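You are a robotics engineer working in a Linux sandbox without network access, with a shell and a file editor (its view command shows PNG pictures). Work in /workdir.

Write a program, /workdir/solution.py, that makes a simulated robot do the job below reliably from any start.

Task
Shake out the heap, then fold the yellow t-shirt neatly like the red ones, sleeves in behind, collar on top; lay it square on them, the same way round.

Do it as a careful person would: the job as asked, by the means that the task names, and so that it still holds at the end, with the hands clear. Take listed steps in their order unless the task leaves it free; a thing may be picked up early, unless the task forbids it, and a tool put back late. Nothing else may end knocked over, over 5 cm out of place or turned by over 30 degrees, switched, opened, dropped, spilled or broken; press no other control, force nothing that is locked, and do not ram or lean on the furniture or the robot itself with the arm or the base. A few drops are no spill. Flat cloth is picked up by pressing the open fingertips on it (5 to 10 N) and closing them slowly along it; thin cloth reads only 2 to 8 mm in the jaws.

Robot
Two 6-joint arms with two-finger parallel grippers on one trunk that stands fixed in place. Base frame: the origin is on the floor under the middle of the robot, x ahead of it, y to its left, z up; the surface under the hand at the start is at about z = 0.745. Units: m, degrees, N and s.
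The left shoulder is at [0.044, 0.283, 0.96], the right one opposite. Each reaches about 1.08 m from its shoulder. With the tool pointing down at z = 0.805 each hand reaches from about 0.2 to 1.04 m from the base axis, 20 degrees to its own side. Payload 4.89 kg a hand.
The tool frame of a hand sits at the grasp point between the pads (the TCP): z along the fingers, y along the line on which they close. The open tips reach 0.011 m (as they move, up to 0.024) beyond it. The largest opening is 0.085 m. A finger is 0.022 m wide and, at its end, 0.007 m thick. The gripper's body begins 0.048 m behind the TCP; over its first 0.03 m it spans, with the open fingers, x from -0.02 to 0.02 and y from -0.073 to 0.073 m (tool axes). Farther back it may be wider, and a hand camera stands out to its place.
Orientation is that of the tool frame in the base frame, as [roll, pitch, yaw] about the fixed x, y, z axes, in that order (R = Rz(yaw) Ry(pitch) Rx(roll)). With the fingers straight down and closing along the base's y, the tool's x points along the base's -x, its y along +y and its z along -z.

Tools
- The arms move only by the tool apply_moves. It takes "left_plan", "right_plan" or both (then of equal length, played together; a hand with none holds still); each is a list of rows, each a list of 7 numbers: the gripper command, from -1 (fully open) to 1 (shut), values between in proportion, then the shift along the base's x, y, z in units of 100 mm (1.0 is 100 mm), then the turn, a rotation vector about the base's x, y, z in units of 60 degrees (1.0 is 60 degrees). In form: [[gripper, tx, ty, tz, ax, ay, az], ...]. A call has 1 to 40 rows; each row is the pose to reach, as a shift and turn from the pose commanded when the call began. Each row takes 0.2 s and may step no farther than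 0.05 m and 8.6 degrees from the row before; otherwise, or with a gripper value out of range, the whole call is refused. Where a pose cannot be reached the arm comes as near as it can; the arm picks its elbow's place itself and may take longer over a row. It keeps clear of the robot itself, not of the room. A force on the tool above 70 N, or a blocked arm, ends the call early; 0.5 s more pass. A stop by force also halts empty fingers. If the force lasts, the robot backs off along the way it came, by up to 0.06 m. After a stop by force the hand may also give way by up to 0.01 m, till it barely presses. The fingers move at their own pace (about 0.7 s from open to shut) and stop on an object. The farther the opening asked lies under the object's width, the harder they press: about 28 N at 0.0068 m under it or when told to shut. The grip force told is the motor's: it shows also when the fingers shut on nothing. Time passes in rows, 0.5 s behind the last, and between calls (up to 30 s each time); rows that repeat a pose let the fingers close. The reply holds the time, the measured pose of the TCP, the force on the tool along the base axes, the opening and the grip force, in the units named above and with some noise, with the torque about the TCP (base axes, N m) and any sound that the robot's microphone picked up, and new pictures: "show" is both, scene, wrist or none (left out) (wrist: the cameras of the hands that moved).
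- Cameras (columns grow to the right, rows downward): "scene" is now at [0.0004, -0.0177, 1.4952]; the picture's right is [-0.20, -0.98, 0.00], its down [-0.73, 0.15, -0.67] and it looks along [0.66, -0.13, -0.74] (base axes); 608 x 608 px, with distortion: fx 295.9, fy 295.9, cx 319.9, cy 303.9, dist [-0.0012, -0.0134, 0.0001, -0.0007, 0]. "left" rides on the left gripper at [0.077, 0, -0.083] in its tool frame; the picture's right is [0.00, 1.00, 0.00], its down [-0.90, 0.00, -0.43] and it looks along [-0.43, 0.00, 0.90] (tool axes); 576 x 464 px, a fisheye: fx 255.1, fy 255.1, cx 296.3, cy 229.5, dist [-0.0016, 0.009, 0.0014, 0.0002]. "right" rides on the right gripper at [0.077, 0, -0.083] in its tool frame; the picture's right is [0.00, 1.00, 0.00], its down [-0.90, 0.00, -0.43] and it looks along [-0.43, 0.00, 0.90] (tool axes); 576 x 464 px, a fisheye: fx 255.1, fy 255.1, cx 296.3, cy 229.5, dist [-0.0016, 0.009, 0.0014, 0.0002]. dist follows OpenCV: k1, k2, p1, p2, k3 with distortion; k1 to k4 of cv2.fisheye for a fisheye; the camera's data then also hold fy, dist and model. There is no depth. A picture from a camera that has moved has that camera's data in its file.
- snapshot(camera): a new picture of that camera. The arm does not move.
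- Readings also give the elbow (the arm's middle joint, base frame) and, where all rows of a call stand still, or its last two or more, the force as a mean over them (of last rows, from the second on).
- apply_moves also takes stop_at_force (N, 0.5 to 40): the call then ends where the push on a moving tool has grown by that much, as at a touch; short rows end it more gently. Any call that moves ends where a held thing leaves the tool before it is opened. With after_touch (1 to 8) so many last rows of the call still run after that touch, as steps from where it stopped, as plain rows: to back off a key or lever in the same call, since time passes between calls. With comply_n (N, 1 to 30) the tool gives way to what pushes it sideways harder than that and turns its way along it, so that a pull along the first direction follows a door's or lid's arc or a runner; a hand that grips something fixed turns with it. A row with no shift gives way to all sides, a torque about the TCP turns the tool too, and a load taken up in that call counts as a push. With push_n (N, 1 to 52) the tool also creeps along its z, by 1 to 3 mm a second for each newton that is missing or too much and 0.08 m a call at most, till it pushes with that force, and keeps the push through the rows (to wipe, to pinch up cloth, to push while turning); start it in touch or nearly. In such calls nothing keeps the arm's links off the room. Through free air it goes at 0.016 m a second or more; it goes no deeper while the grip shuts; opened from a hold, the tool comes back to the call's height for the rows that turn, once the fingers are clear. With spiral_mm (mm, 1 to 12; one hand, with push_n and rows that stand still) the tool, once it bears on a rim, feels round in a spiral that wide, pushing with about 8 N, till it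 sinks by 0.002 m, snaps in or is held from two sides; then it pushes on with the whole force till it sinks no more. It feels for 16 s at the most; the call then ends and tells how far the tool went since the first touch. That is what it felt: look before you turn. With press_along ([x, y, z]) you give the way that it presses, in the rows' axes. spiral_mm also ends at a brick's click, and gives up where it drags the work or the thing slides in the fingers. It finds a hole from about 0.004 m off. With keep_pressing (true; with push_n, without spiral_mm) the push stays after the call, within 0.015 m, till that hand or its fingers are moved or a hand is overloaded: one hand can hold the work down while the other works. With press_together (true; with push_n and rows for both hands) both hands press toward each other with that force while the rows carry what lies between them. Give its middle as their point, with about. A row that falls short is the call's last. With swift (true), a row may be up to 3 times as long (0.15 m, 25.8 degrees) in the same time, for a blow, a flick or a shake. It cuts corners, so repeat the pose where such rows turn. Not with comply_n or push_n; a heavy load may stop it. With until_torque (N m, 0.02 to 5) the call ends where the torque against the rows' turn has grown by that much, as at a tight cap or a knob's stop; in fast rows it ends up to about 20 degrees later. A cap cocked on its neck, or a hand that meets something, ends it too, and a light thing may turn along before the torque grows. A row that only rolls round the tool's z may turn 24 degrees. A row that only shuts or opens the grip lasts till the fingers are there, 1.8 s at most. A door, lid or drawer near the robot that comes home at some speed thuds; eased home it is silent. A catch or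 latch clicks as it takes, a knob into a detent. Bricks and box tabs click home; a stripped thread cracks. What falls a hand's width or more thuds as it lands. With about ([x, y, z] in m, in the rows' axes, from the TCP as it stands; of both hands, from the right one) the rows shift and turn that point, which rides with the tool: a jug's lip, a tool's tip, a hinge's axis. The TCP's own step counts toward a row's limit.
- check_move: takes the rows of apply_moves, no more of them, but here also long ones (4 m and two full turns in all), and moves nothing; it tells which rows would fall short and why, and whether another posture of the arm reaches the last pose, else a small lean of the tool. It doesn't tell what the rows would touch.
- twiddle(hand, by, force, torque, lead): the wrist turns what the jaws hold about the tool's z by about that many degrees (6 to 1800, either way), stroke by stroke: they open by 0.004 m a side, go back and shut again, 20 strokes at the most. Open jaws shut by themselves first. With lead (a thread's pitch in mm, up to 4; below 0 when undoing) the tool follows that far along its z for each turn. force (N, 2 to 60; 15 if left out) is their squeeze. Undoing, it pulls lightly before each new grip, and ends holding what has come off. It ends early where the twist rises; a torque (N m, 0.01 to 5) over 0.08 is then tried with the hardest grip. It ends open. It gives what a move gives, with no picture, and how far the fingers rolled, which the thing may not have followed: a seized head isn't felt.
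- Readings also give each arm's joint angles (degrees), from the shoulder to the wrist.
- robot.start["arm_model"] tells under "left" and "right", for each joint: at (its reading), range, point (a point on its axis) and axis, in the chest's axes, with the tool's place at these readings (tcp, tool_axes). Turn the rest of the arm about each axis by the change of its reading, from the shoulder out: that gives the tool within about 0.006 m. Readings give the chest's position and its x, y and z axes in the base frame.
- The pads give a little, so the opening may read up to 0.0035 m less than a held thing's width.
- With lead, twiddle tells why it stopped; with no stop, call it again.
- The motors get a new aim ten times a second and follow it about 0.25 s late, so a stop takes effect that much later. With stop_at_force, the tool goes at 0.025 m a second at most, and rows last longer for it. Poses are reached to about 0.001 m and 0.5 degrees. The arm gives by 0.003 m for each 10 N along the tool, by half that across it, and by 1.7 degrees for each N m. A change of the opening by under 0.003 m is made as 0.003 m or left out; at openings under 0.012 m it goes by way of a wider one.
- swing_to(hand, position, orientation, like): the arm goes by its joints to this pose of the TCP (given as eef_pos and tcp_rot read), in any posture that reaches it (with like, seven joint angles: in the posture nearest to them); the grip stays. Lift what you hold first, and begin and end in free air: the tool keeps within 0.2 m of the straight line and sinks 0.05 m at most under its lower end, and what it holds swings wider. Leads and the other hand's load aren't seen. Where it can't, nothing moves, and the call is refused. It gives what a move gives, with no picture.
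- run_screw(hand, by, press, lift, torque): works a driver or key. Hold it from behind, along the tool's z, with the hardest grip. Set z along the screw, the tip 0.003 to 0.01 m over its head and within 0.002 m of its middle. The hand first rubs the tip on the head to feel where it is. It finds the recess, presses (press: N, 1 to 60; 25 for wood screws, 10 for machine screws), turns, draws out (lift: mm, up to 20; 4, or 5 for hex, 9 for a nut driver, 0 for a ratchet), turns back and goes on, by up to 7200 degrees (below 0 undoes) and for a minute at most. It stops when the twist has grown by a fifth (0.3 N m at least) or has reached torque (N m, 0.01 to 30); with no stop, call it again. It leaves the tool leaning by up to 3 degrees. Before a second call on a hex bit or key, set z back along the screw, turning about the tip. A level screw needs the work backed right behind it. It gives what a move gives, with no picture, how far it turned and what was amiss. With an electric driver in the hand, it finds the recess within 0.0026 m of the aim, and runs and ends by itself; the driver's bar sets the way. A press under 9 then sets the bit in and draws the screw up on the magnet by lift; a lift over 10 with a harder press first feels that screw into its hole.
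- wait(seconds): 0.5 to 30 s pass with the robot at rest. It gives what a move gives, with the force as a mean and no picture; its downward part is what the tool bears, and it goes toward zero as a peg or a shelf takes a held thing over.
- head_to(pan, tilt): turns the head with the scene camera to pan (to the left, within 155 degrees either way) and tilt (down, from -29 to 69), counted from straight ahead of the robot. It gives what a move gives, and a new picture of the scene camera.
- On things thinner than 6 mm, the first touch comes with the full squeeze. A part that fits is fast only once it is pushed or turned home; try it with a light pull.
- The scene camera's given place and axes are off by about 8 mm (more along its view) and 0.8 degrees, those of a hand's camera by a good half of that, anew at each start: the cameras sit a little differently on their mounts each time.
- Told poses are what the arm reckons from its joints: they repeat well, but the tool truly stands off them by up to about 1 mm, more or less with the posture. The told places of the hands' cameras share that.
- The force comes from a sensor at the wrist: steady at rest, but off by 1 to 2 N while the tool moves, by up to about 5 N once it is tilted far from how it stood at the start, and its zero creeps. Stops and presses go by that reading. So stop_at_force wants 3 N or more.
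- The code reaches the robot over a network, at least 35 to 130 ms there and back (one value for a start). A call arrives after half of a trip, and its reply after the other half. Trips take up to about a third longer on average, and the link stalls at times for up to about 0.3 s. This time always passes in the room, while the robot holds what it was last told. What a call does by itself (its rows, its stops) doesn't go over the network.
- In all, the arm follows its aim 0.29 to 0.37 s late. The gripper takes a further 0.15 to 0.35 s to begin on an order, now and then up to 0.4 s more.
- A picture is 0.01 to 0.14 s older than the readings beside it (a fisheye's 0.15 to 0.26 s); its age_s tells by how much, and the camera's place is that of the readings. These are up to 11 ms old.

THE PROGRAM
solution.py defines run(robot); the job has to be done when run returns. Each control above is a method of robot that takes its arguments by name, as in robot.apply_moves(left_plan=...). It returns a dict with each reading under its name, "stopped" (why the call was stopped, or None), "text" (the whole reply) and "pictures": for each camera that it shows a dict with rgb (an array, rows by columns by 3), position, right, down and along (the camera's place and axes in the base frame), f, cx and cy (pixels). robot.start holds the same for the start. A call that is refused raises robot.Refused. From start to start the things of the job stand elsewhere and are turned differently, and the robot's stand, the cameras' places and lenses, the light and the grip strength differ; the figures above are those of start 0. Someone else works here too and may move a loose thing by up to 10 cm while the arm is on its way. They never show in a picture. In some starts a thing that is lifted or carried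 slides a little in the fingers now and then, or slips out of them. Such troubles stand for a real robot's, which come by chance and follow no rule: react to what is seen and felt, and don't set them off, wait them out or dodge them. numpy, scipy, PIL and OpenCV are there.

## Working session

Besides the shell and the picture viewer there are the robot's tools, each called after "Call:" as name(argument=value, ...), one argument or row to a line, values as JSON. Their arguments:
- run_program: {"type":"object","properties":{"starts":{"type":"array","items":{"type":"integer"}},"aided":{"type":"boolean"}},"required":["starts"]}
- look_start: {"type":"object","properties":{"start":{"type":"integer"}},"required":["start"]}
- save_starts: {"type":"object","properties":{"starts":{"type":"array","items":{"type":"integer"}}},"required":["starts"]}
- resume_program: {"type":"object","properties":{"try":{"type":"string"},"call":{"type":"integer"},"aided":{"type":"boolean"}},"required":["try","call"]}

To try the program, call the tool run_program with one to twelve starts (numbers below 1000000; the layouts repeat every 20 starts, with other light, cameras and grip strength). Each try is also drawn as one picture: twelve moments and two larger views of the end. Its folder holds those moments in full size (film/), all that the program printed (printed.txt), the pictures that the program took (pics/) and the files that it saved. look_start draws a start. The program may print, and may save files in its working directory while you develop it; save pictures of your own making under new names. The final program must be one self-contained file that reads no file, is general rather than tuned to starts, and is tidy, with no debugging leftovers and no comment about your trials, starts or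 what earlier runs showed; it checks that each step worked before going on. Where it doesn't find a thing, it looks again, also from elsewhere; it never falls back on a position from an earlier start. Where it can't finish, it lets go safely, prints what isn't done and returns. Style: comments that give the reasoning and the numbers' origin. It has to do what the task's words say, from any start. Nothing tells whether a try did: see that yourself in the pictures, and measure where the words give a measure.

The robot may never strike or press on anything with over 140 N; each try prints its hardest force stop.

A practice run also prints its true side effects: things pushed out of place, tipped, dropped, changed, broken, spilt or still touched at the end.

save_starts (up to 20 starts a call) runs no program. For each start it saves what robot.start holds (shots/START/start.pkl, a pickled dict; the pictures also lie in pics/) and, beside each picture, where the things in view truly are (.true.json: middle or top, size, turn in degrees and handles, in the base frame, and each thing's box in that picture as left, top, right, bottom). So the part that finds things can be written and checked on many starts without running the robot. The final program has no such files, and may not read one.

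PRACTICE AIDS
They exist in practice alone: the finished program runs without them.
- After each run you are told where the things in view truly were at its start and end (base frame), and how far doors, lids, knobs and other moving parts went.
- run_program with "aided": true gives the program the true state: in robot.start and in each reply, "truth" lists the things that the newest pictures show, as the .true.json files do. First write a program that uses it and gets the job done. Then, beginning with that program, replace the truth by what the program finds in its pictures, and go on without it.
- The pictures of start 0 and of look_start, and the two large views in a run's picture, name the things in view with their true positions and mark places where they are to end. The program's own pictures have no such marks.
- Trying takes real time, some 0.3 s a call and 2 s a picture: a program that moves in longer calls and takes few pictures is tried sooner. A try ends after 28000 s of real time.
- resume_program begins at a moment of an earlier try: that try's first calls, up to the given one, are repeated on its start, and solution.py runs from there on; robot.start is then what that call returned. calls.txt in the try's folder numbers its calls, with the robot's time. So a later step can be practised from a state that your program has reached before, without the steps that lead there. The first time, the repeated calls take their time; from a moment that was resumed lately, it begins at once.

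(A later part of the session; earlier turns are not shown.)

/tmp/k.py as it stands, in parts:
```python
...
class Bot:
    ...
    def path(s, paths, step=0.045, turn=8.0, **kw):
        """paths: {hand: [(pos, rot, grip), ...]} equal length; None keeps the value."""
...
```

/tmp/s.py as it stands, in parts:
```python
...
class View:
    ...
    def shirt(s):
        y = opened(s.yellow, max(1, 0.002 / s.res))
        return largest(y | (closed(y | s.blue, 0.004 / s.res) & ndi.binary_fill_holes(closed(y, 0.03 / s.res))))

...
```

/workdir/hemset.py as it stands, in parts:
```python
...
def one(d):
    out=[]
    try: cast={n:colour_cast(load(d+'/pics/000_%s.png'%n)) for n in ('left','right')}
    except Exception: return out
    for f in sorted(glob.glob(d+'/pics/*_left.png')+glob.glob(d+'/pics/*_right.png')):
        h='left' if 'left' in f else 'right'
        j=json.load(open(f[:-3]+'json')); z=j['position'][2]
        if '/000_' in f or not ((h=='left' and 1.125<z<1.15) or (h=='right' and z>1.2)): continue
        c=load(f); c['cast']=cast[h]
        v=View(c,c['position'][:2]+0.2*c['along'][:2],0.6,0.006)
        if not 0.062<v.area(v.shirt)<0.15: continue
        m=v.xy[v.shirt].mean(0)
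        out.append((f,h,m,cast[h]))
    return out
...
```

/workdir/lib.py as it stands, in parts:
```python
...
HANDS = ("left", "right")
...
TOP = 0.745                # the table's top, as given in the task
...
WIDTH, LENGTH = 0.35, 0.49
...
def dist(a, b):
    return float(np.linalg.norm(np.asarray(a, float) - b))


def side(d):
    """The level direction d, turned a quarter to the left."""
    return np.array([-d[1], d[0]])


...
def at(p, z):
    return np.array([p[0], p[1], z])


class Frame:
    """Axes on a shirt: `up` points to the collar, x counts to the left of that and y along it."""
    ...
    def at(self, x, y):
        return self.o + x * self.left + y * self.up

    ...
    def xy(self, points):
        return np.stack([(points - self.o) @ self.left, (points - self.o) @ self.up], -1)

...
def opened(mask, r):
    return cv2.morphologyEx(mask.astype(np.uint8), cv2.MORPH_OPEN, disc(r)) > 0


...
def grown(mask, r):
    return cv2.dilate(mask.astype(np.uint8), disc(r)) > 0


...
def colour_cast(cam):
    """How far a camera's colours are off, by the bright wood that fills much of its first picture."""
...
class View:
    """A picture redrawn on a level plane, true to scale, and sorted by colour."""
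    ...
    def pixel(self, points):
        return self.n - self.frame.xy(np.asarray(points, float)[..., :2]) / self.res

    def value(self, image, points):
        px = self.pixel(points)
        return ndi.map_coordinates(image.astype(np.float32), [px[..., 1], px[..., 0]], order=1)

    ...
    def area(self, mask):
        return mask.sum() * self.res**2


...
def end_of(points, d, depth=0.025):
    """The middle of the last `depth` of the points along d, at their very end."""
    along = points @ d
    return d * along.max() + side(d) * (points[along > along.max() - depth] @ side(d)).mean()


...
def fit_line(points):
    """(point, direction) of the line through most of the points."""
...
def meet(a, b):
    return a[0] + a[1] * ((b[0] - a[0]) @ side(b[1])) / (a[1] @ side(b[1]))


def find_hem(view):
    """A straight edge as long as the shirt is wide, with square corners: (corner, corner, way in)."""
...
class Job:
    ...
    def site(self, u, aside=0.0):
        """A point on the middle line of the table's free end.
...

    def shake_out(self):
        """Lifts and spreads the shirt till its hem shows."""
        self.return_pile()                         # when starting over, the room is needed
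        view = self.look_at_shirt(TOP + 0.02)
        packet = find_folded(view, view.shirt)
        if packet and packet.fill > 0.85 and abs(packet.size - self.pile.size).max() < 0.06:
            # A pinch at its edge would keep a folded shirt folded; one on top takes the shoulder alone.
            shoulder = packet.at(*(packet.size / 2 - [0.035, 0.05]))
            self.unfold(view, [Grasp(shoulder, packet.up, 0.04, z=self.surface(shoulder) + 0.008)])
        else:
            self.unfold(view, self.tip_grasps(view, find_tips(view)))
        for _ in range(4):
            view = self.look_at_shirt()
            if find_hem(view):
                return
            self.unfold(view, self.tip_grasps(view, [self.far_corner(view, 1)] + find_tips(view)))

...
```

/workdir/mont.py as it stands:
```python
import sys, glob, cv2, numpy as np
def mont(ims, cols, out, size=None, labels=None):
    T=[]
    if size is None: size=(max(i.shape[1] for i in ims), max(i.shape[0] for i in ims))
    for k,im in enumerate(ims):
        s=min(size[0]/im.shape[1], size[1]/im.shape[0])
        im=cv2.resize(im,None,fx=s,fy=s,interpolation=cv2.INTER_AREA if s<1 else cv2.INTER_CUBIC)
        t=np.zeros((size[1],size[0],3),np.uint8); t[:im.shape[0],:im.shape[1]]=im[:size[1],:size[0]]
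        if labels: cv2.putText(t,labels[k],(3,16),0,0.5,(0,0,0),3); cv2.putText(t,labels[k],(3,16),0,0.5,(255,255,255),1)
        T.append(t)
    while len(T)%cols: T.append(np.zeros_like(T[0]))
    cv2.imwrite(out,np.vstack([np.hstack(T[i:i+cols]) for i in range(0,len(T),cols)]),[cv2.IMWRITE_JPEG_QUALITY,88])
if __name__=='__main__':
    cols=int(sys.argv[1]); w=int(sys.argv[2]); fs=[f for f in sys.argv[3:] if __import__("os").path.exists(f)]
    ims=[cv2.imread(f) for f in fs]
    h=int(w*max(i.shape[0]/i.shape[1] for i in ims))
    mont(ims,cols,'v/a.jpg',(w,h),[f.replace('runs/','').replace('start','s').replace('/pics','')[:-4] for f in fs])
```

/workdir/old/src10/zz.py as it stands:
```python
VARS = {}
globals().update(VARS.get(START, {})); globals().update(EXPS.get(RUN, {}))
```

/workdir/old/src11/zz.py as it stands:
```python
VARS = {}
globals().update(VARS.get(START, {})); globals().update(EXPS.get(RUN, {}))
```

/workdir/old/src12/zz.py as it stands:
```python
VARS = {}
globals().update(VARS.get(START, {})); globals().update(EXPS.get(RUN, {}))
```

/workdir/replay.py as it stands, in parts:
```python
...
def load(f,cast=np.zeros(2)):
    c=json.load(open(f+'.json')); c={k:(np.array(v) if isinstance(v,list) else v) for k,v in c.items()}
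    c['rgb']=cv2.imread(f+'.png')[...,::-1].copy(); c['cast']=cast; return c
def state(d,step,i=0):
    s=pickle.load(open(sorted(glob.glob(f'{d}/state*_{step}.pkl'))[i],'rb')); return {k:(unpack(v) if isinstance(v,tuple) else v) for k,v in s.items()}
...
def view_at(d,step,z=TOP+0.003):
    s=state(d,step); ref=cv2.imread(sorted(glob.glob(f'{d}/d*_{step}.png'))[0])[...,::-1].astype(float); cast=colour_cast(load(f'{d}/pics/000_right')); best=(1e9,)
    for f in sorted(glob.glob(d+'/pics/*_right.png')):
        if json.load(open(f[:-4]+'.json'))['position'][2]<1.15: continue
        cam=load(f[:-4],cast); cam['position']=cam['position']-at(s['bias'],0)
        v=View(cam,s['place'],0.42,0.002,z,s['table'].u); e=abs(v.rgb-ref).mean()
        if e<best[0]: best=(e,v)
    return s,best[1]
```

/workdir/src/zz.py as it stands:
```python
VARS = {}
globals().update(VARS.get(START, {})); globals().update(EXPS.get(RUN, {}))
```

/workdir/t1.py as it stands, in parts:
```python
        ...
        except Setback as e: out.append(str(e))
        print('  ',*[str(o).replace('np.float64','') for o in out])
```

View /workdir/v/a.jpg

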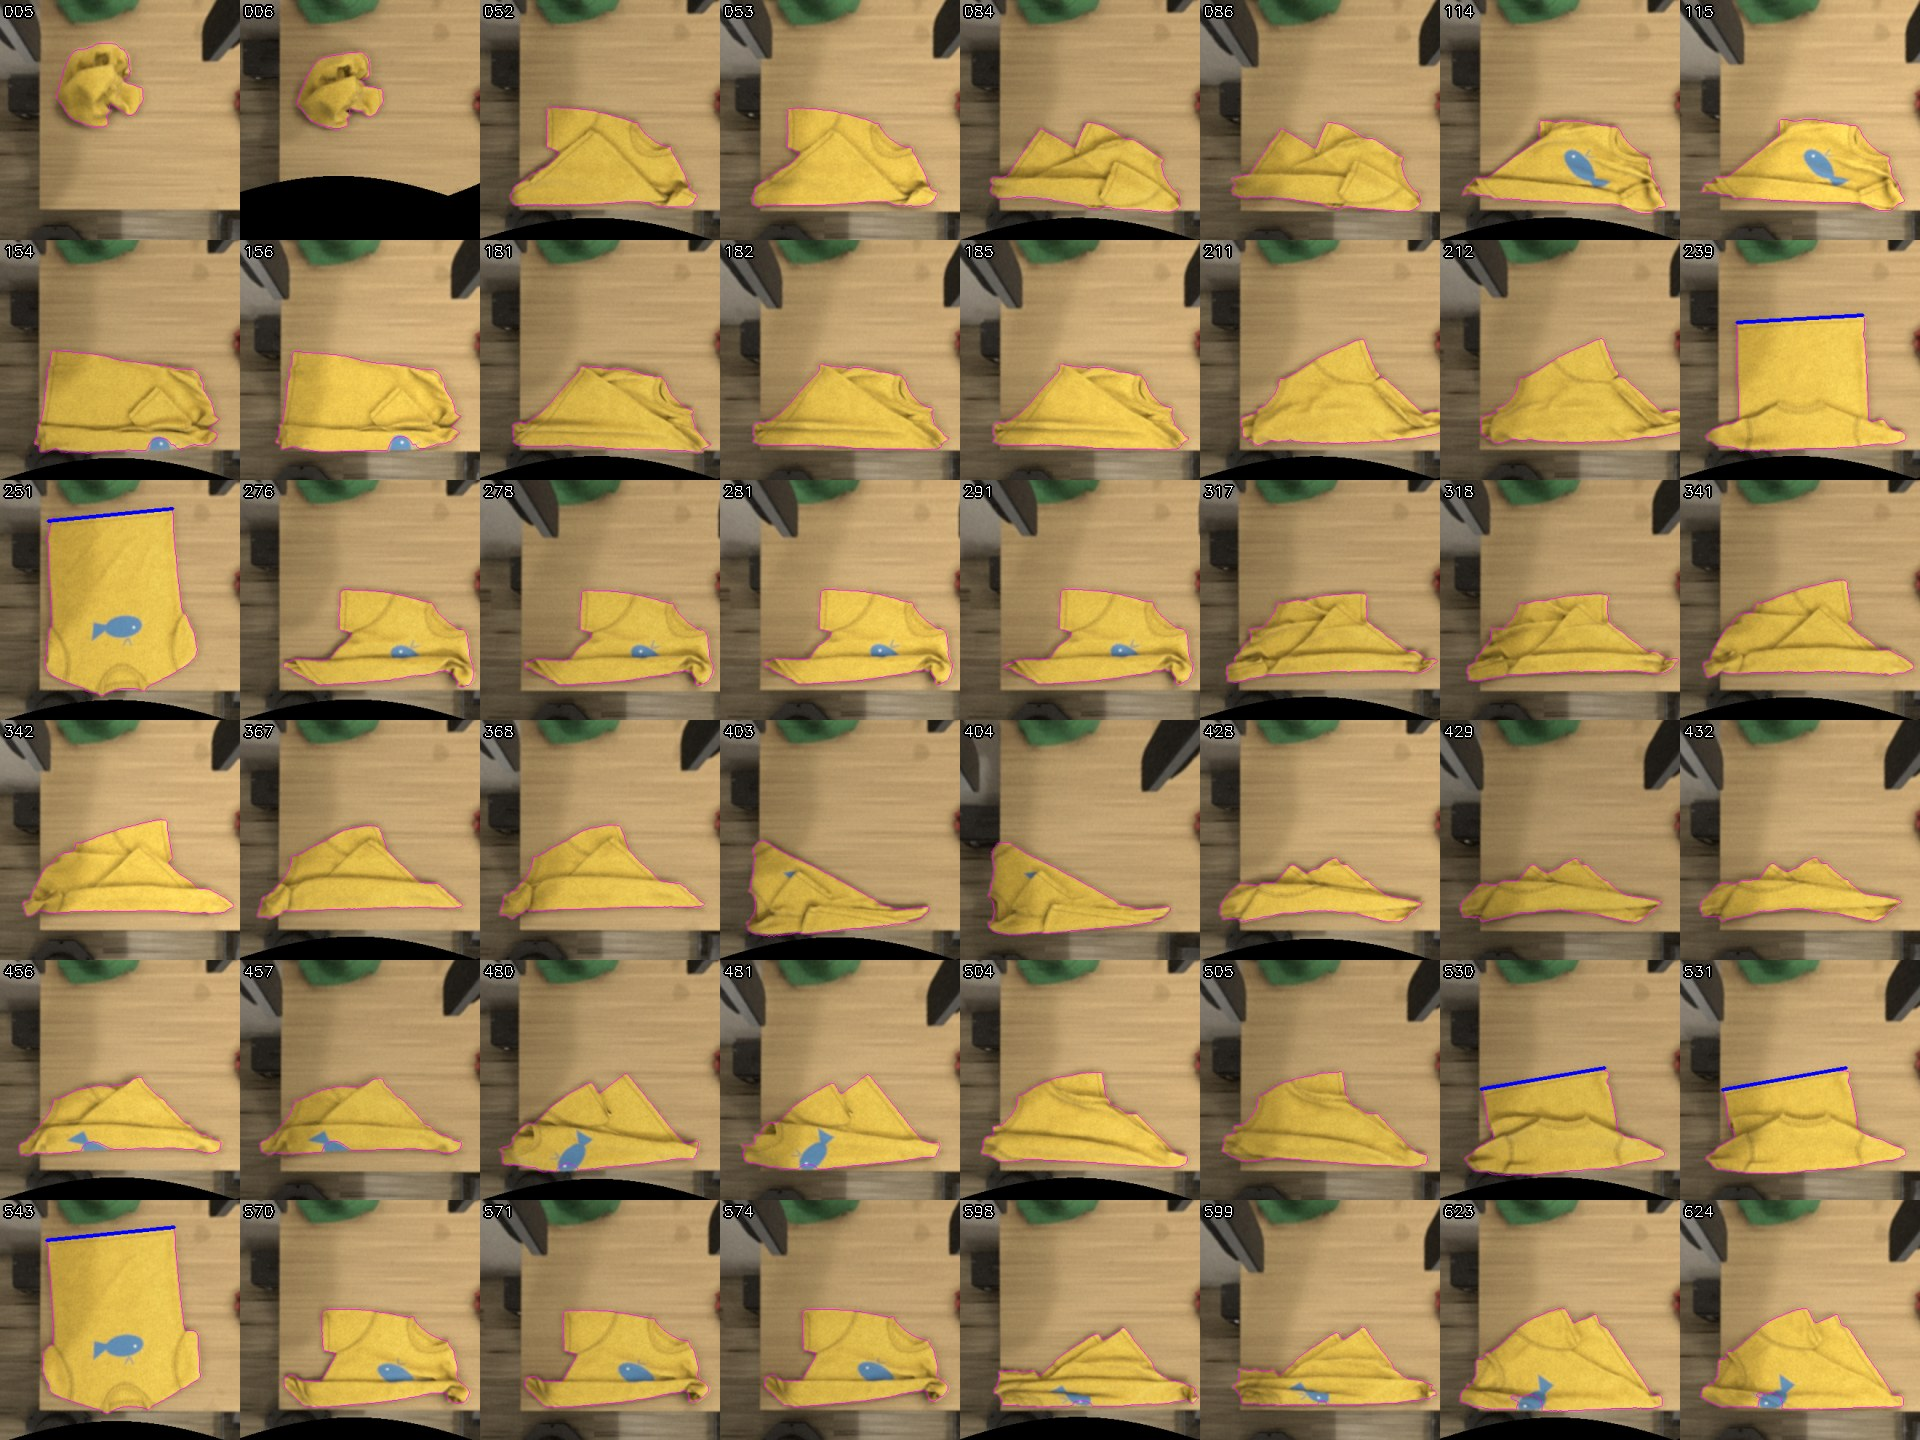

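```bash
cd /workdir && cat > change.py <<'E'
from replay import *
from mont import mont
import os
ims=[];L=[];rows=[]
dirs=sorted(glob.glob('runs/049_start*')+glob.glob('runs/045_start*')+glob.glob('runs/044_start*'))+['runs/050_start2089']
for d in dirs:
    src=d if '050' not in d else 'runs/049_start1069'
    try: st=state(src,'shake_out')
    except Exception as e: continue
    J=object.__new__(Job); J.table,J.pile=st['table'],st['pile']; T=J.table; cast=colour_cast(load(d+'/pics/000_left'))
    p=J.site(0.25,-0.11); k=0
    for f in sorted(glob.glob(d+'/pics/*_left.png'),key=lambda f:int(f.split('/')[-1].split('_')[0])):
        if os.path.exists(f.replace('_left','_right')): continue
        c=json.load(open(f[:-4]+'.json'))
        if c['position'][2]<1.06: continue
        cam=load(f[:-4],cast); v=View(cam,p+0.07*T.v,0.42,0.002,TOP+.004,T.u)
        if v.area(v.shirt)<0.03: continue
        cloth=v.xy[v.shirt]; e=end_of(cloth,T.u); a=(e-J.site(0.25))@T.v; b=(e-cloth.mean(0))@T.v
        try: h=find_hem(v)
        except Exception: h=None
        rows.append((d[5:],f.split('/')[-1][:3],k,round(a,3),round(b,3),bool(h))); k+=1
        if not h and ((a<0)!=(b<-0.02) or abs(b+0.02)<0.02):
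            im=v.rgb[...,::-1].copy(); cv2.drawContours(im,cv2.findContours(v.shirt.astype(np.uint8),cv2.RETR_LIST,1)[0],-1,(255,0,255),1)
            ims.append(im[100:380,90:420]); L.append('%s %s %.3f %.3f'%(d[-4:],f.split('/')[-1][:3],a,b))
print('first passes'); print([(r[0][-4:],r[3],r[4],r[5]*1) for r in rows if r[2]==0])
print(len(rows),len(ims)); mont(ims[:35],7,'v/a.jpg',(270,230),L[:35])
E
time python3 change.py | sed 's/np.float64//g'
```

```text
first passes
[('1000', (-0.027), (-0.057), 1), ('1001', (-0.04), (-0.049), 1), ('1002', (-0.019), (-0.042), 1), ('1003', (-0.011), (-0.036), 1), ('1004', (-0.004), (-0.032), 1), ('1005', (-0.028), (-0.052), 1), ('1006', (0.001), (-0.023), 1), ('1007', (-0.033), (-0.059), 1), ('1008', (-0.019), (-0.038), 1), ('1009', (-0.033), (-0.071), 1), ('1010', (-0.017), (-0.04), 1), ('1011', (-0.033), (-0.05), 1), ('1012', (-0.034), (-0.051), 1), ('1013', (-0.024), (-0.042), 1), ('1014', (-0.012), (-0.039), 1), ('1015', (-0.026), (-0.049), 1), ('1016', (-0.016), (-0.037), 1), ('1017', (-0.005), (-0.038), 1), ('1018', (-0.04), (-0.05), 1), ('1019', (-0.043), (-0.065), 1), ('1022', (-0.023), (-0.044), 1), ('1029', (-0.053), (-0.092), 1), ('1030', (-0.02), (-0.038), 1), ('1049', (-0.029), (-0.066), 1), ('1061', (-0.0), (-0.022), 1), ('1062', (-0.028), (-0.05), 1), ('1063', (0.004), (-0.017), 1), ('1064', (-0.019), (-0.043), 1), ('1066', (-0.024), (-0.043), 1), ('1069', (-0.035), (-0.062), 1), ('1072', (-0.027), (-0.065), 1), ('1075', (-0.016), (-0.027), 1), ('1076', (-0.042), (-0.062), 1), ('1077', (0.008), (-0.024), 1), ('1078', (-0.034), (-0.052), 1), ('1079', (0.009), (-0.014), 1), ('2089', (-0.014), (-0.048), 0)]
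86 8
real	0m6.307s
user	0m5.760s
sys	0m0.299s
```

View /workdir/v/a.jpg

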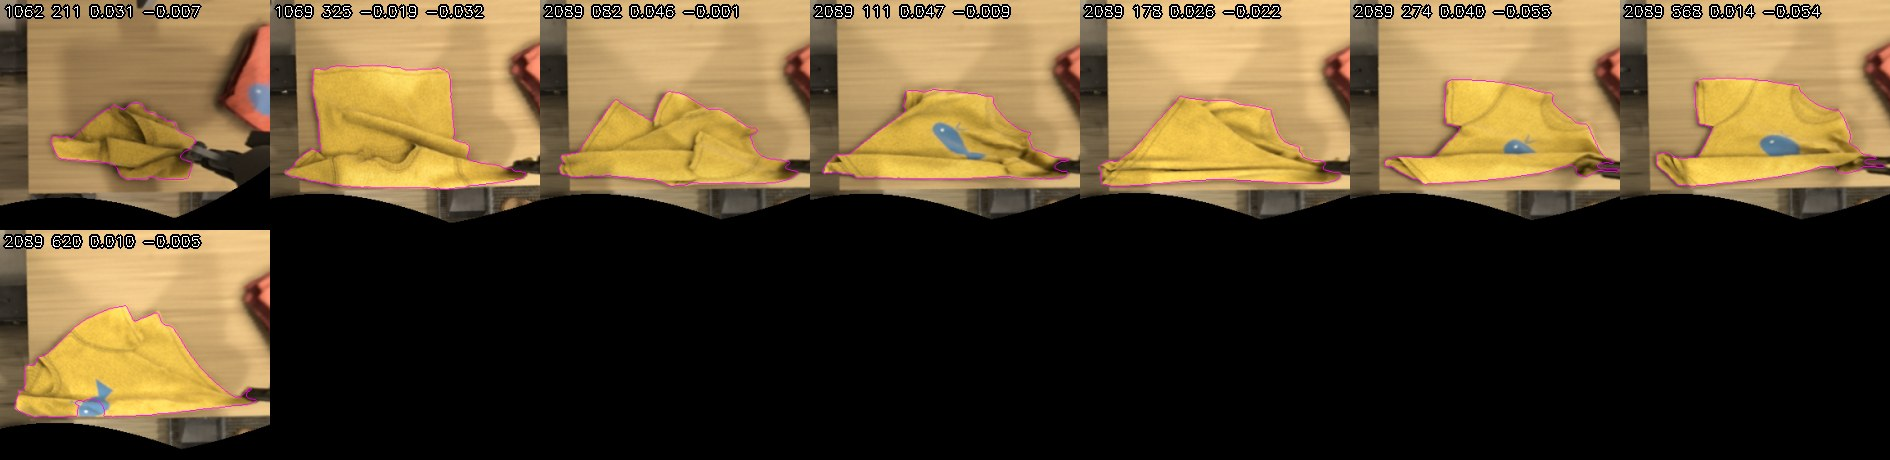

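```bash
cd /workdir && python3 - <<'E'
from replay import *
from mont import mont
ims=[];L=[]
for d,hi in (('runs/050_start2089',54),('runs/049_start1069',40)):
  for f in sorted(glob.glob(d+'/pics/*.png'),key=lambda f:int(f.split('/')[-1].split('_')[0])):
    n=int(f.split('/')[-1].split('_')[0]); h=f.split('_')[-1][:-4]
    if n<6 or n>hi or h=='scene': continue
    cam=load(f[:-4],colour_cast(load(f'{d}/pics/000_{h}')))
    if cam['position'][1]>-0.12 and h=='left' and cam['position'][2]>1.15: continue
    v=View(cam,[0.66,-0.40],0.33,0.002,TOP+.003); im=v.rgb[...,::-1].copy()
    ims.append(im); L.append('%s %d %s z%.2f'%(d[-4:],n,h,cam['position'][2]))
print(len(ims)); mont(ims[:18],6,'v/a.jpg',(300,300),L[:18])
E
```

```text
14
```

View /workdir/v/a.jpg

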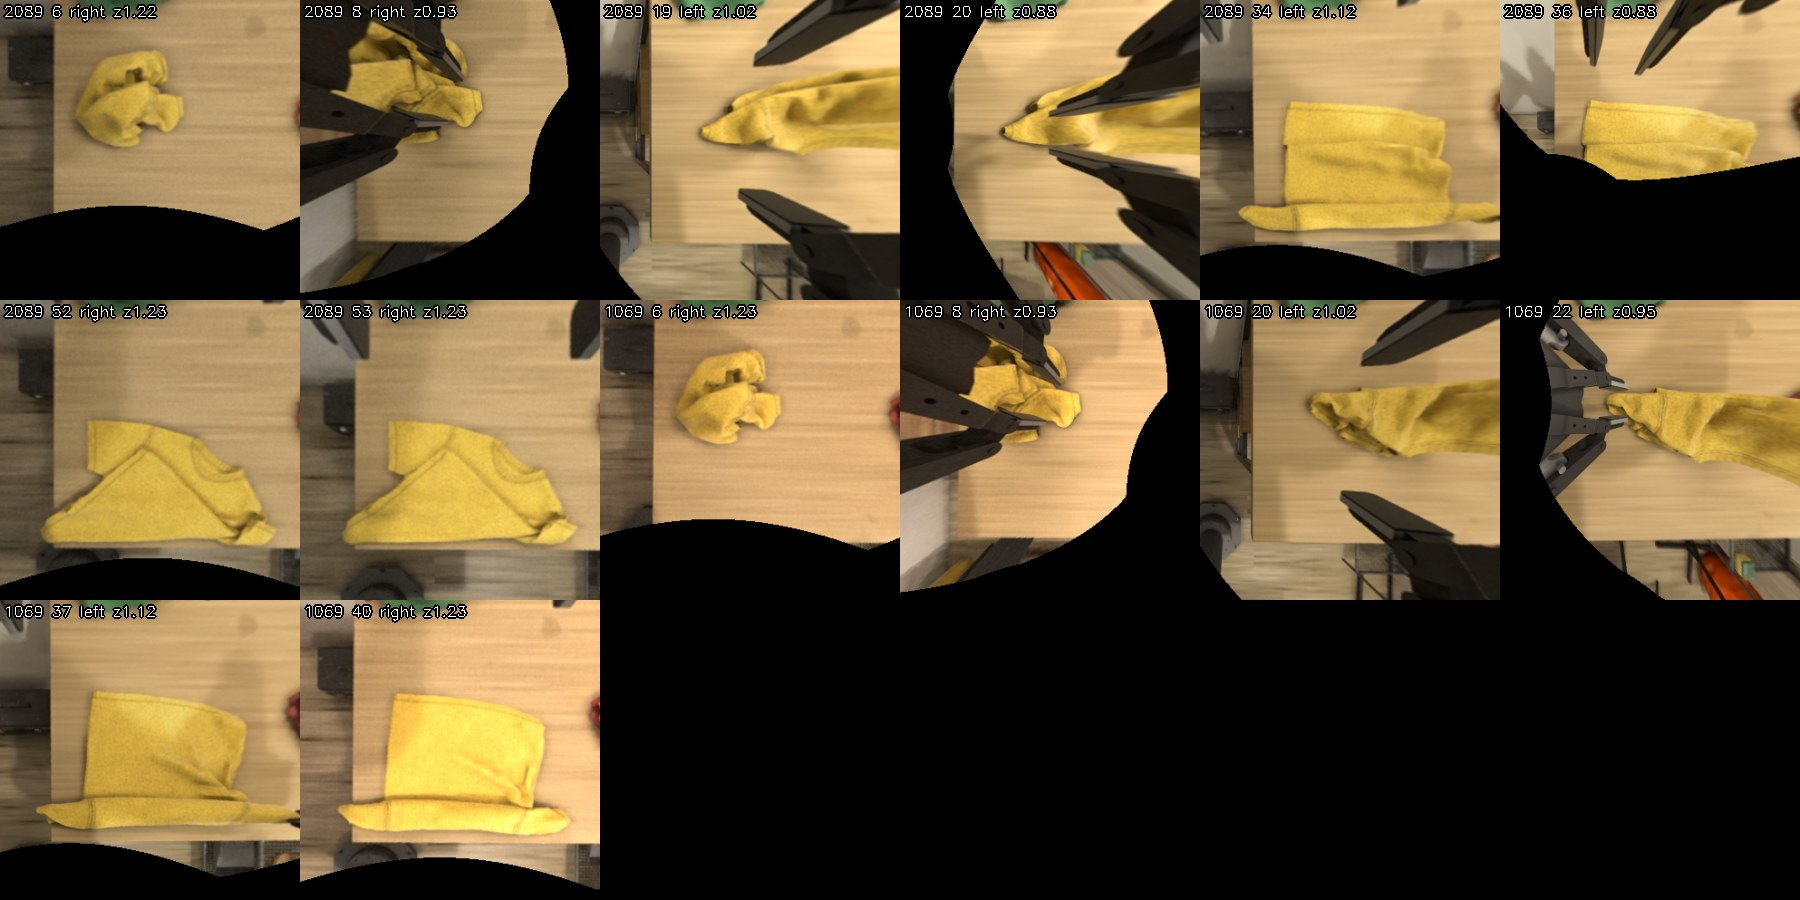

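```bash
cd /workdir && cat > hem3.py <<'E'
from replay import *
from mont import mont
import os
def cands(view):
    outline = view.outline(opened(view.shirt, 0.004 / view.res))
    corners = np.vstack([cv2.approxPolyDP(outline.astype(np.float32), within, True)[:, 0] for within in (0.01, 0.02)])
    out=[]
    for a, b in itertools.permutations(np.unique(corners, axis=0).astype(float), 2):
        x, y = Frame(a, -side(b - a)).xy(outline).T
        parts = [(x > 0.03) & (x < dist(a, b) - 0.03) & (abs(y) < 0.03)]
        parts += [(abs(x - end) < 0.04) & (y > 0.02) & (y < 0.13) for end in (0, dist(a, b))]
        if abs(dist(a, b) - WIDTH) > 0.08 or min(map(np.sum, parts)) < 40: continue
        edge, *sides = (fit_line(outline[part]) for part in parts)
        sk=max(abs(d @ edge[1]) for _, d in sides)
        if sk>0.5: continue
        a, b = (meet(edge, line) for line in sides)
        axes, length = Frame(a, -side(b - a)), dist(a, b)
        def cloth(xs, ys): return view.value(view.shirt, axes.at(np.array(xs)[:, None, None], np.array(ys)[:, None])).mean()
        across, deep = np.linspace(0.02, length - 0.02, 20), np.linspace(0.02, 0.15, 12)
        t=[cloth(across, deep), cloth(across[:2], deep), cloth(across[-2:], deep), cloth([0.022, length - 0.022], [0.022]), 1 - cloth(across, [-0.015, -0.03]),1 - cloth([-0.03], deep), 1 - cloth([length + 0.03], deep)]
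        if 0.27<length<0.40: out.append((min(t),sk,length,np.round(t,2).tolist(),a,b,axes.up))
    return out
if __name__=='__main__':
  views=[]
  for d in sorted(glob.glob('runs/04[1-9]_start*')+glob.glob('runs/050_start*')+glob.glob('runs/03[0-4]_start*')):
    if not os.path.exists(d+'/pics/000_left.png'): continue
    cast={h:colour_cast(load(f'{d}/pics/000_{h}')) for h in HANDS}
    for f in sorted(glob.glob(d+'/pics/*t.png'),key=lambda f:int(f.split('/')[-1].split('_')[0])):
        h=f.split('_')[-1][:-4]; c=json.load(open(f[:-4]+'.json')); z=c['position'][2]
        if h=='left' and (os.path.exists(f.replace('_left','_right')) or z<1.06): continue
        if h=='right' and not(1.19<z<1.26): continue
        if int(f.split('/')[-1].split('_')[0])<15: continue
        cam=load(f[:-4],cast[h]); o=cam['position']+cam['along']*(TOP-z)/cam['along'][2]
        v=View(cam,o[:2]*0.3+0.7*cam['position'][:2],0.45,0.002,TOP+.004)
        if not 0.075<v.area(v.shirt)<0.17: continue
        if (grown(v.shirt,2)&~v.seen).any() and h=='right': continue
        cs=cands(v); ok=[c for c in cs if c[0]>0.9 and c[1]<=0.3 and 0.29<c[2]<0.38]
        if ok: views.append((f,None,None)); continue
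        if cs:
            c=max(cs,key=lambda c:np.mean(c[3])-0.3*c[1]); im=v.rgb[...,::-1].copy(); cv2.polylines(im,[v.pixel(np.array(c[4:6])).round().astype(np.int32)],True,(255,0,0),2)
            r,cc=np.round(ndi.center_of_mass(v.shirt)).astype(int); im=cv2.getRectSubPix(im,(300,300),(float(cc),float(r)))
            views.append((f,c,im))
  print(len(views),sum(v[1] is None for v in views))
  near=sorted([v for v in views if v[1] is not None],key=lambda v:-(np.mean(v[1][3])-0.3*v[1][1]))[:40]
  for i,(f,c,im) in enumerate(near): print(i,f[5:-4],'skew %.2f len %.3f'%c[1:3],c[3])
  mont([v[2] for v in near],8,'v/a.jpg',(230,230),[str(i) for i in range(len(near))])
E
time python3 hem3.py
```

```text
591 347
0 030_start23/pics/065_right skew 0.00 len 0.279 [1.0, 1.0, 1.0, 1.0, 1.0, 1.0, 1.0]
1 034_start209/pics/203_right skew 0.01 len 0.283 [1.0, 1.0, 1.0, 1.0, 1.0, 1.0, 1.0]
2 033_start98/pics/064_right skew 0.01 len 0.282 [1.0, 1.0, 1.0, 1.0, 1.0, 1.0, 1.0]
3 050_start2083/pics/064_right skew 0.02 len 0.274 [1.0, 1.0, 1.0, 1.0, 1.0, 1.0, 1.0]
4 030_start55/pics/065_right skew 0.02 len 0.276 [1.0, 1.0, 1.0, 1.0, 1.0, 1.0, 1.0]
5 031_start35/pics/069_right skew 0.02 len 0.282 [1.0, 1.0, 1.0, 1.0, 1.0, 1.0, 1.0]
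6 031_start38/pics/064_right skew 0.02 len 0.283 [1.0, 1.0, 1.0, 1.0, 1.0, 1.0, 1.0]
7 049_start1061/pics/063_right skew 0.02 len 0.273 [1.0, 1.0, 1.0, 1.0, 1.0, 1.0, 1.0]
8 034_start209/pics/066_right skew 0.02 len 0.285 [1.0, 1.0, 1.0, 1.0, 1.0, 1.0, 1.0]
9 031_start25/pics/065_right skew 0.02 len 0.274 [1.0, 1.0, 1.0, 1.0, 1.0, 1.0, 1.0]
10 030_start29/pics/067_right skew 0.02 len 0.273 [1.0, 1.0, 1.0, 1.0, 1.0, 1.0, 1.0]
11 030_start56/pics/065_right skew 0.02 len 0.285 [1.0, 1.0, 1.0, 1.0, 1.0, 1.0, 1.0]
12 030_start49/pics/067_right skew 0.02 len 0.275 [1.0, 1.0, 1.0, 1.0, 1.0, 1.0, 1.0]
13 050_start2081/pics/064_right skew 0.03 len 0.277 [1.0, 1.0, 1.0, 1.0, 1.0, 1.0, 1.0]
14 031_start24/pics/064_right skew 0.03 len 0.273 [1.0, 1.0, 1.0, 1.0, 1.0, 1.0, 1.0]
15 049_start1069/pics/069_right skew 0.03 len 0.276 [1.0, 1.0, 1.0, 1.0, 1.0, 1.0, 1.0]
16 044_start1009/pics/250_right skew 0.03 len 0.284 [1.0, 1.0, 1.0, 1.0, 1.0, 1.0, 1.0]
17 050_start2091/pics/067_right skew 0.03 len 0.278 [1.0, 1.0, 1.0, 1.0, 1.0, 1.0, 1.0]
18 049_start1075/pics/066_right skew 0.03 len 0.273 [1.0, 1.0, 1.0, 1.0, 1.0, 1.0, 1.0]
19 031_start28/pics/065_right skew 0.03 len 0.278 [1.0, 1.0, 1.0, 1.0, 1.0, 1.0, 1.0]
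20 031_start22/pics/068_right skew 0.03 len 0.287 [1.0, 1.0, 1.0, 1.0, 1.0, 1.0, 1.0]
21 030_start69/pics/069_right skew 0.03 len 0.285 [1.0, 1.0, 1.0, 1.0, 1.0, 1.0, 1.0]
22 044_start1010/pics/065_right skew 0.03 len 0.270 [1.0, 1.0, 1.0, 1.0, 1.0, 1.0, 1.0]
23 045_start1016/pics/065_right skew 0.03 len 0.282 [1.0, 1.0, 1.0, 1.0, 1.0, 1.0, 1.0]
24 034_start68/pics/067_right skew 0.04 len 0.284 [1.0, 1.0, 1.0, 1.0, 1.0, 1.0, 1.0]
25 049_start1066/pics/064_right skew 0.04 len 0.274 [1.0, 1.0, 1.0, 1.0, 1.0, 1.0, 1.0]
26 045_start1015/pics/065_right skew 0.04 len 0.271 [1.0, 1.0, 1.0, 1.0, 1.0, 1.0, 1.0]
27 033_start54/pics/061_right skew 0.04 len 0.280 [1.0, 1.0, 1.0, 1.0, 1.0, 1.0, 1.0]
28 033_start129/pics/064_right skew 0.05 len 0.279 [1.0, 1.0, 1.0, 1.0, 1.0, 1.0, 1.0]
29 033_start95/pics/066_right skew 0.05 len 0.282 [1.0, 1.0, 1.0, 1.0, 1.0, 1.0, 1.0]
30 045_start1049/pics/068_right skew 0.05 len 0.282 [1.0, 1.0, 1.0, 1.0, 1.0, 1.0, 1.0]
31 050_start2090/pics/067_right skew 0.05 len 0.271 [1.0, 1.0, 1.0, 1.0, 1.0, 1.0, 1.0]
32 044_start1001/pics/065_right skew 0.06 len 0.270 [1.0, 1.0, 1.0, 1.0, 1.0, 1.0, 1.0]
33 033_start59/pics/064_right skew 0.06 len 0.271 [1.0, 1.0, 1.0, 1.0, 1.0, 1.0, 1.0]
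34 031_start37/pics/066_right skew 0.06 len 0.275 [1.0, 1.0, 1.0, 1.0, 1.0, 1.0, 1.0]
35 034_start62/pics/064_right skew 0.06 len 0.271 [1.0, 1.0, 1.0, 1.0, 1.0, 1.0, 1.0]
36 045_start1029/pics/066_right skew 0.06 len 0.275 [1.0, 1.0, 1.0, 1.0, 1.0, 1.0, 1.0]
37 045_start1022/pics/170_right skew 0.06 len 0.270 [1.0, 1.0, 1.0, 1.0, 1.0, 1.0, 1.0]
38 049_start1062/pics/066_right skew 0.06 len 0.276 [1.0, 1.0, 1.0, 1.0, 1.0, 1.0, 1.0]
39 032_start89/pics/087_right skew 0.07 len 0.277 [1.0, 1.0, 1.0, 1.0, 1.0, 1.0, 1.0]
real	1m41.516s
user	1m26.952s
sys	0m6.406s
```

View /workdir/v/a.jpg

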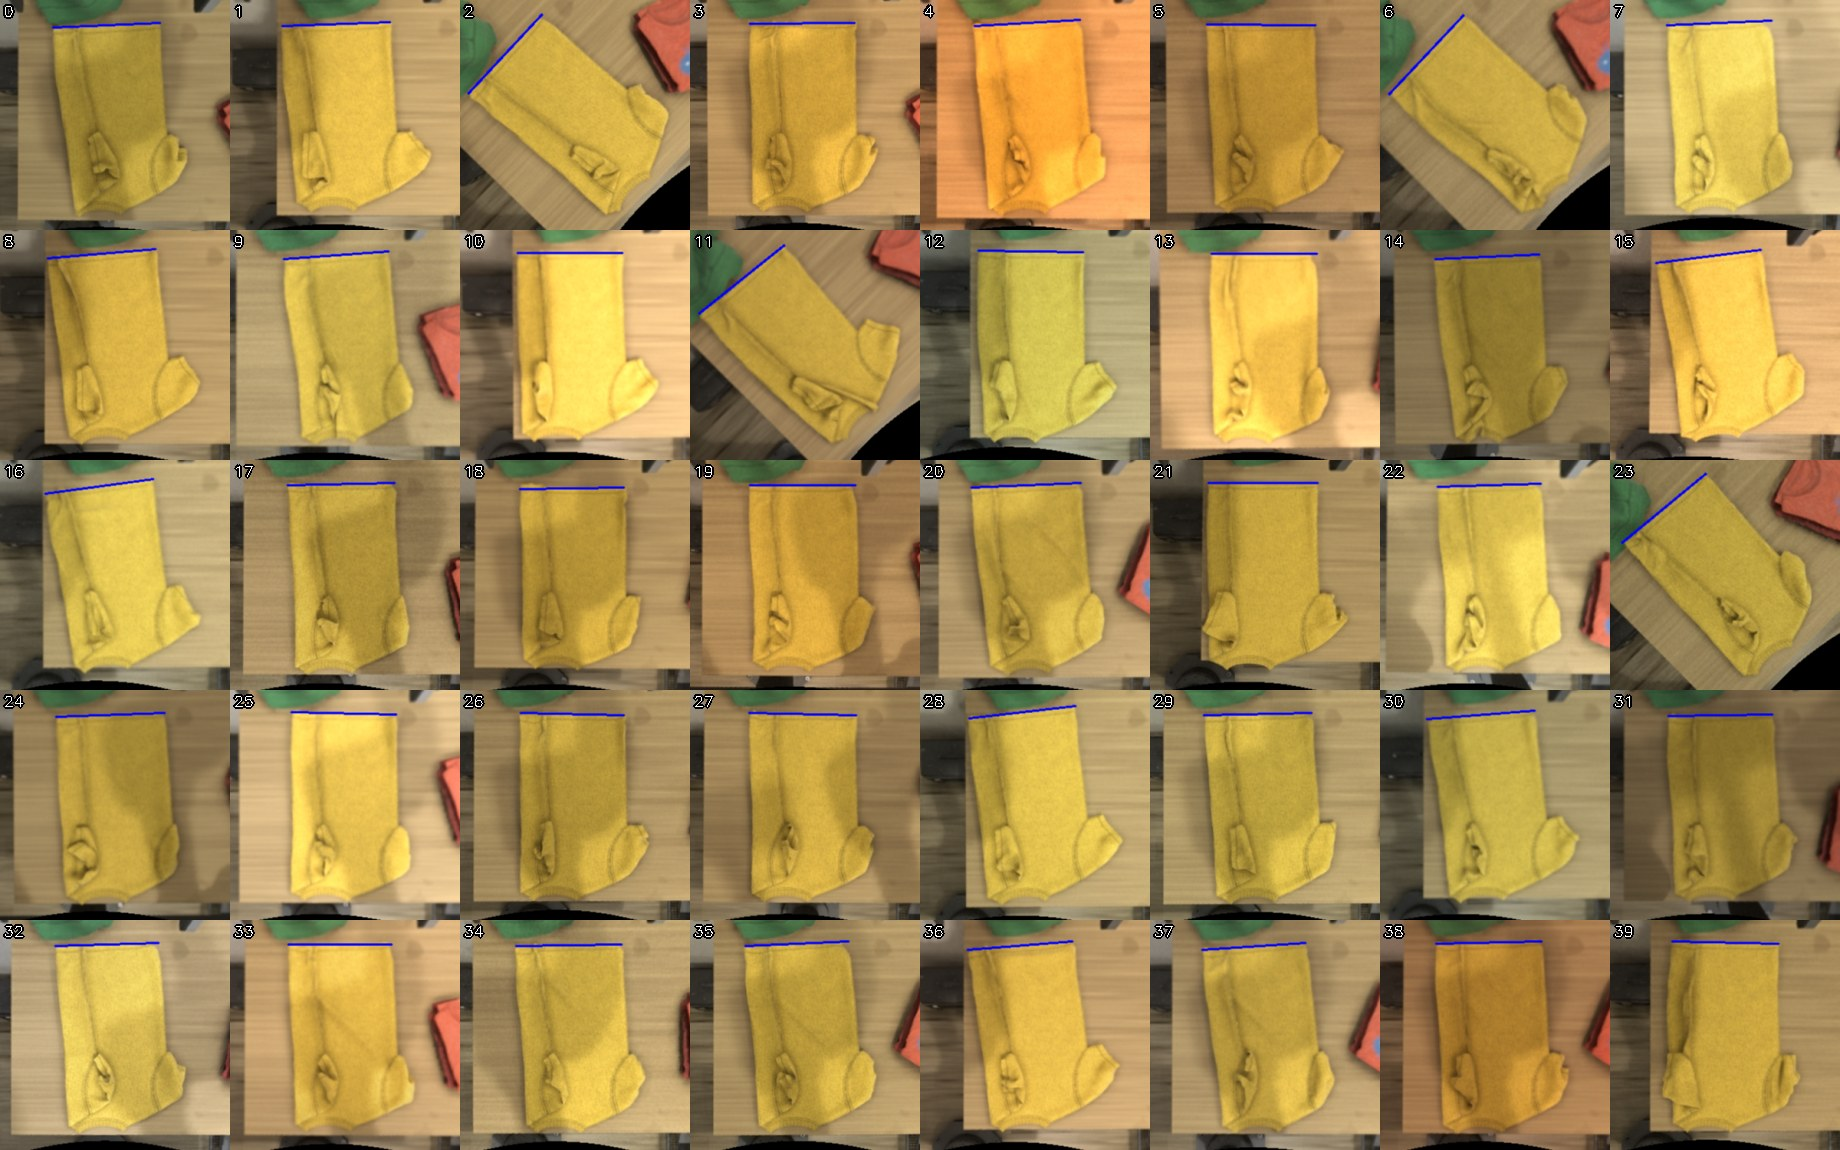

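```bash
cd /workdir; ls; cmp solution.py old/final1.py && echo same; wc -l solution.py; ls src; cat build.sh
```

```text
build.sh
carry.py
change.py
col.py
dry.py
dry2.py
e.py
echo.py
ed.py
ex.sh
fin.py
final.py
g1.py
geo.py
h2.py
h3.py
hem3.py
hemres.pkl
hemres0.pkl
hemset.pkl
hemset.py
hemtest.py
judge.py
last.py
layouts.pkl
leanstat.py
lib.py
m1.py
mont.py
neck.py
necktest.py
obl.py
old
overs.py
pics
pinches.py
reds.py
replay.py
runs
seq.py
sh_aim.py
sh_stat.py
shots
show.sh
sizes.py
slidegeo.py
solution.py
src
start0
t1.py
t2.py
t3.py
t9.py
thin.py
tops.py
truth_050.txt
tt.py
v
same
1582 solution.py
a_base.py
b_see.py
c_kin.py
d_move.py
e_pinch.py
f_job.py
x_dbg.py
y_var.py
z_exp.py
zz.py
cd /workdir
cat src/a_base.py src/b_see.py src/c_kin.py src/d_move.py src/e_pinch.py src/f_job.py > /tmp/all.py
grep -v '#dbg$' /tmp/all.py > final.py
cat /tmp/all.py src/x_dbg.py src/y_var.py src/z_exp.py src/zz.py > lib.py
python3 -c "import lib, final" && if [ "$1" = final ]; then cp final.py solution.py; elif [ "$1" = dev ]; then cp lib.py solution.py; fi
```

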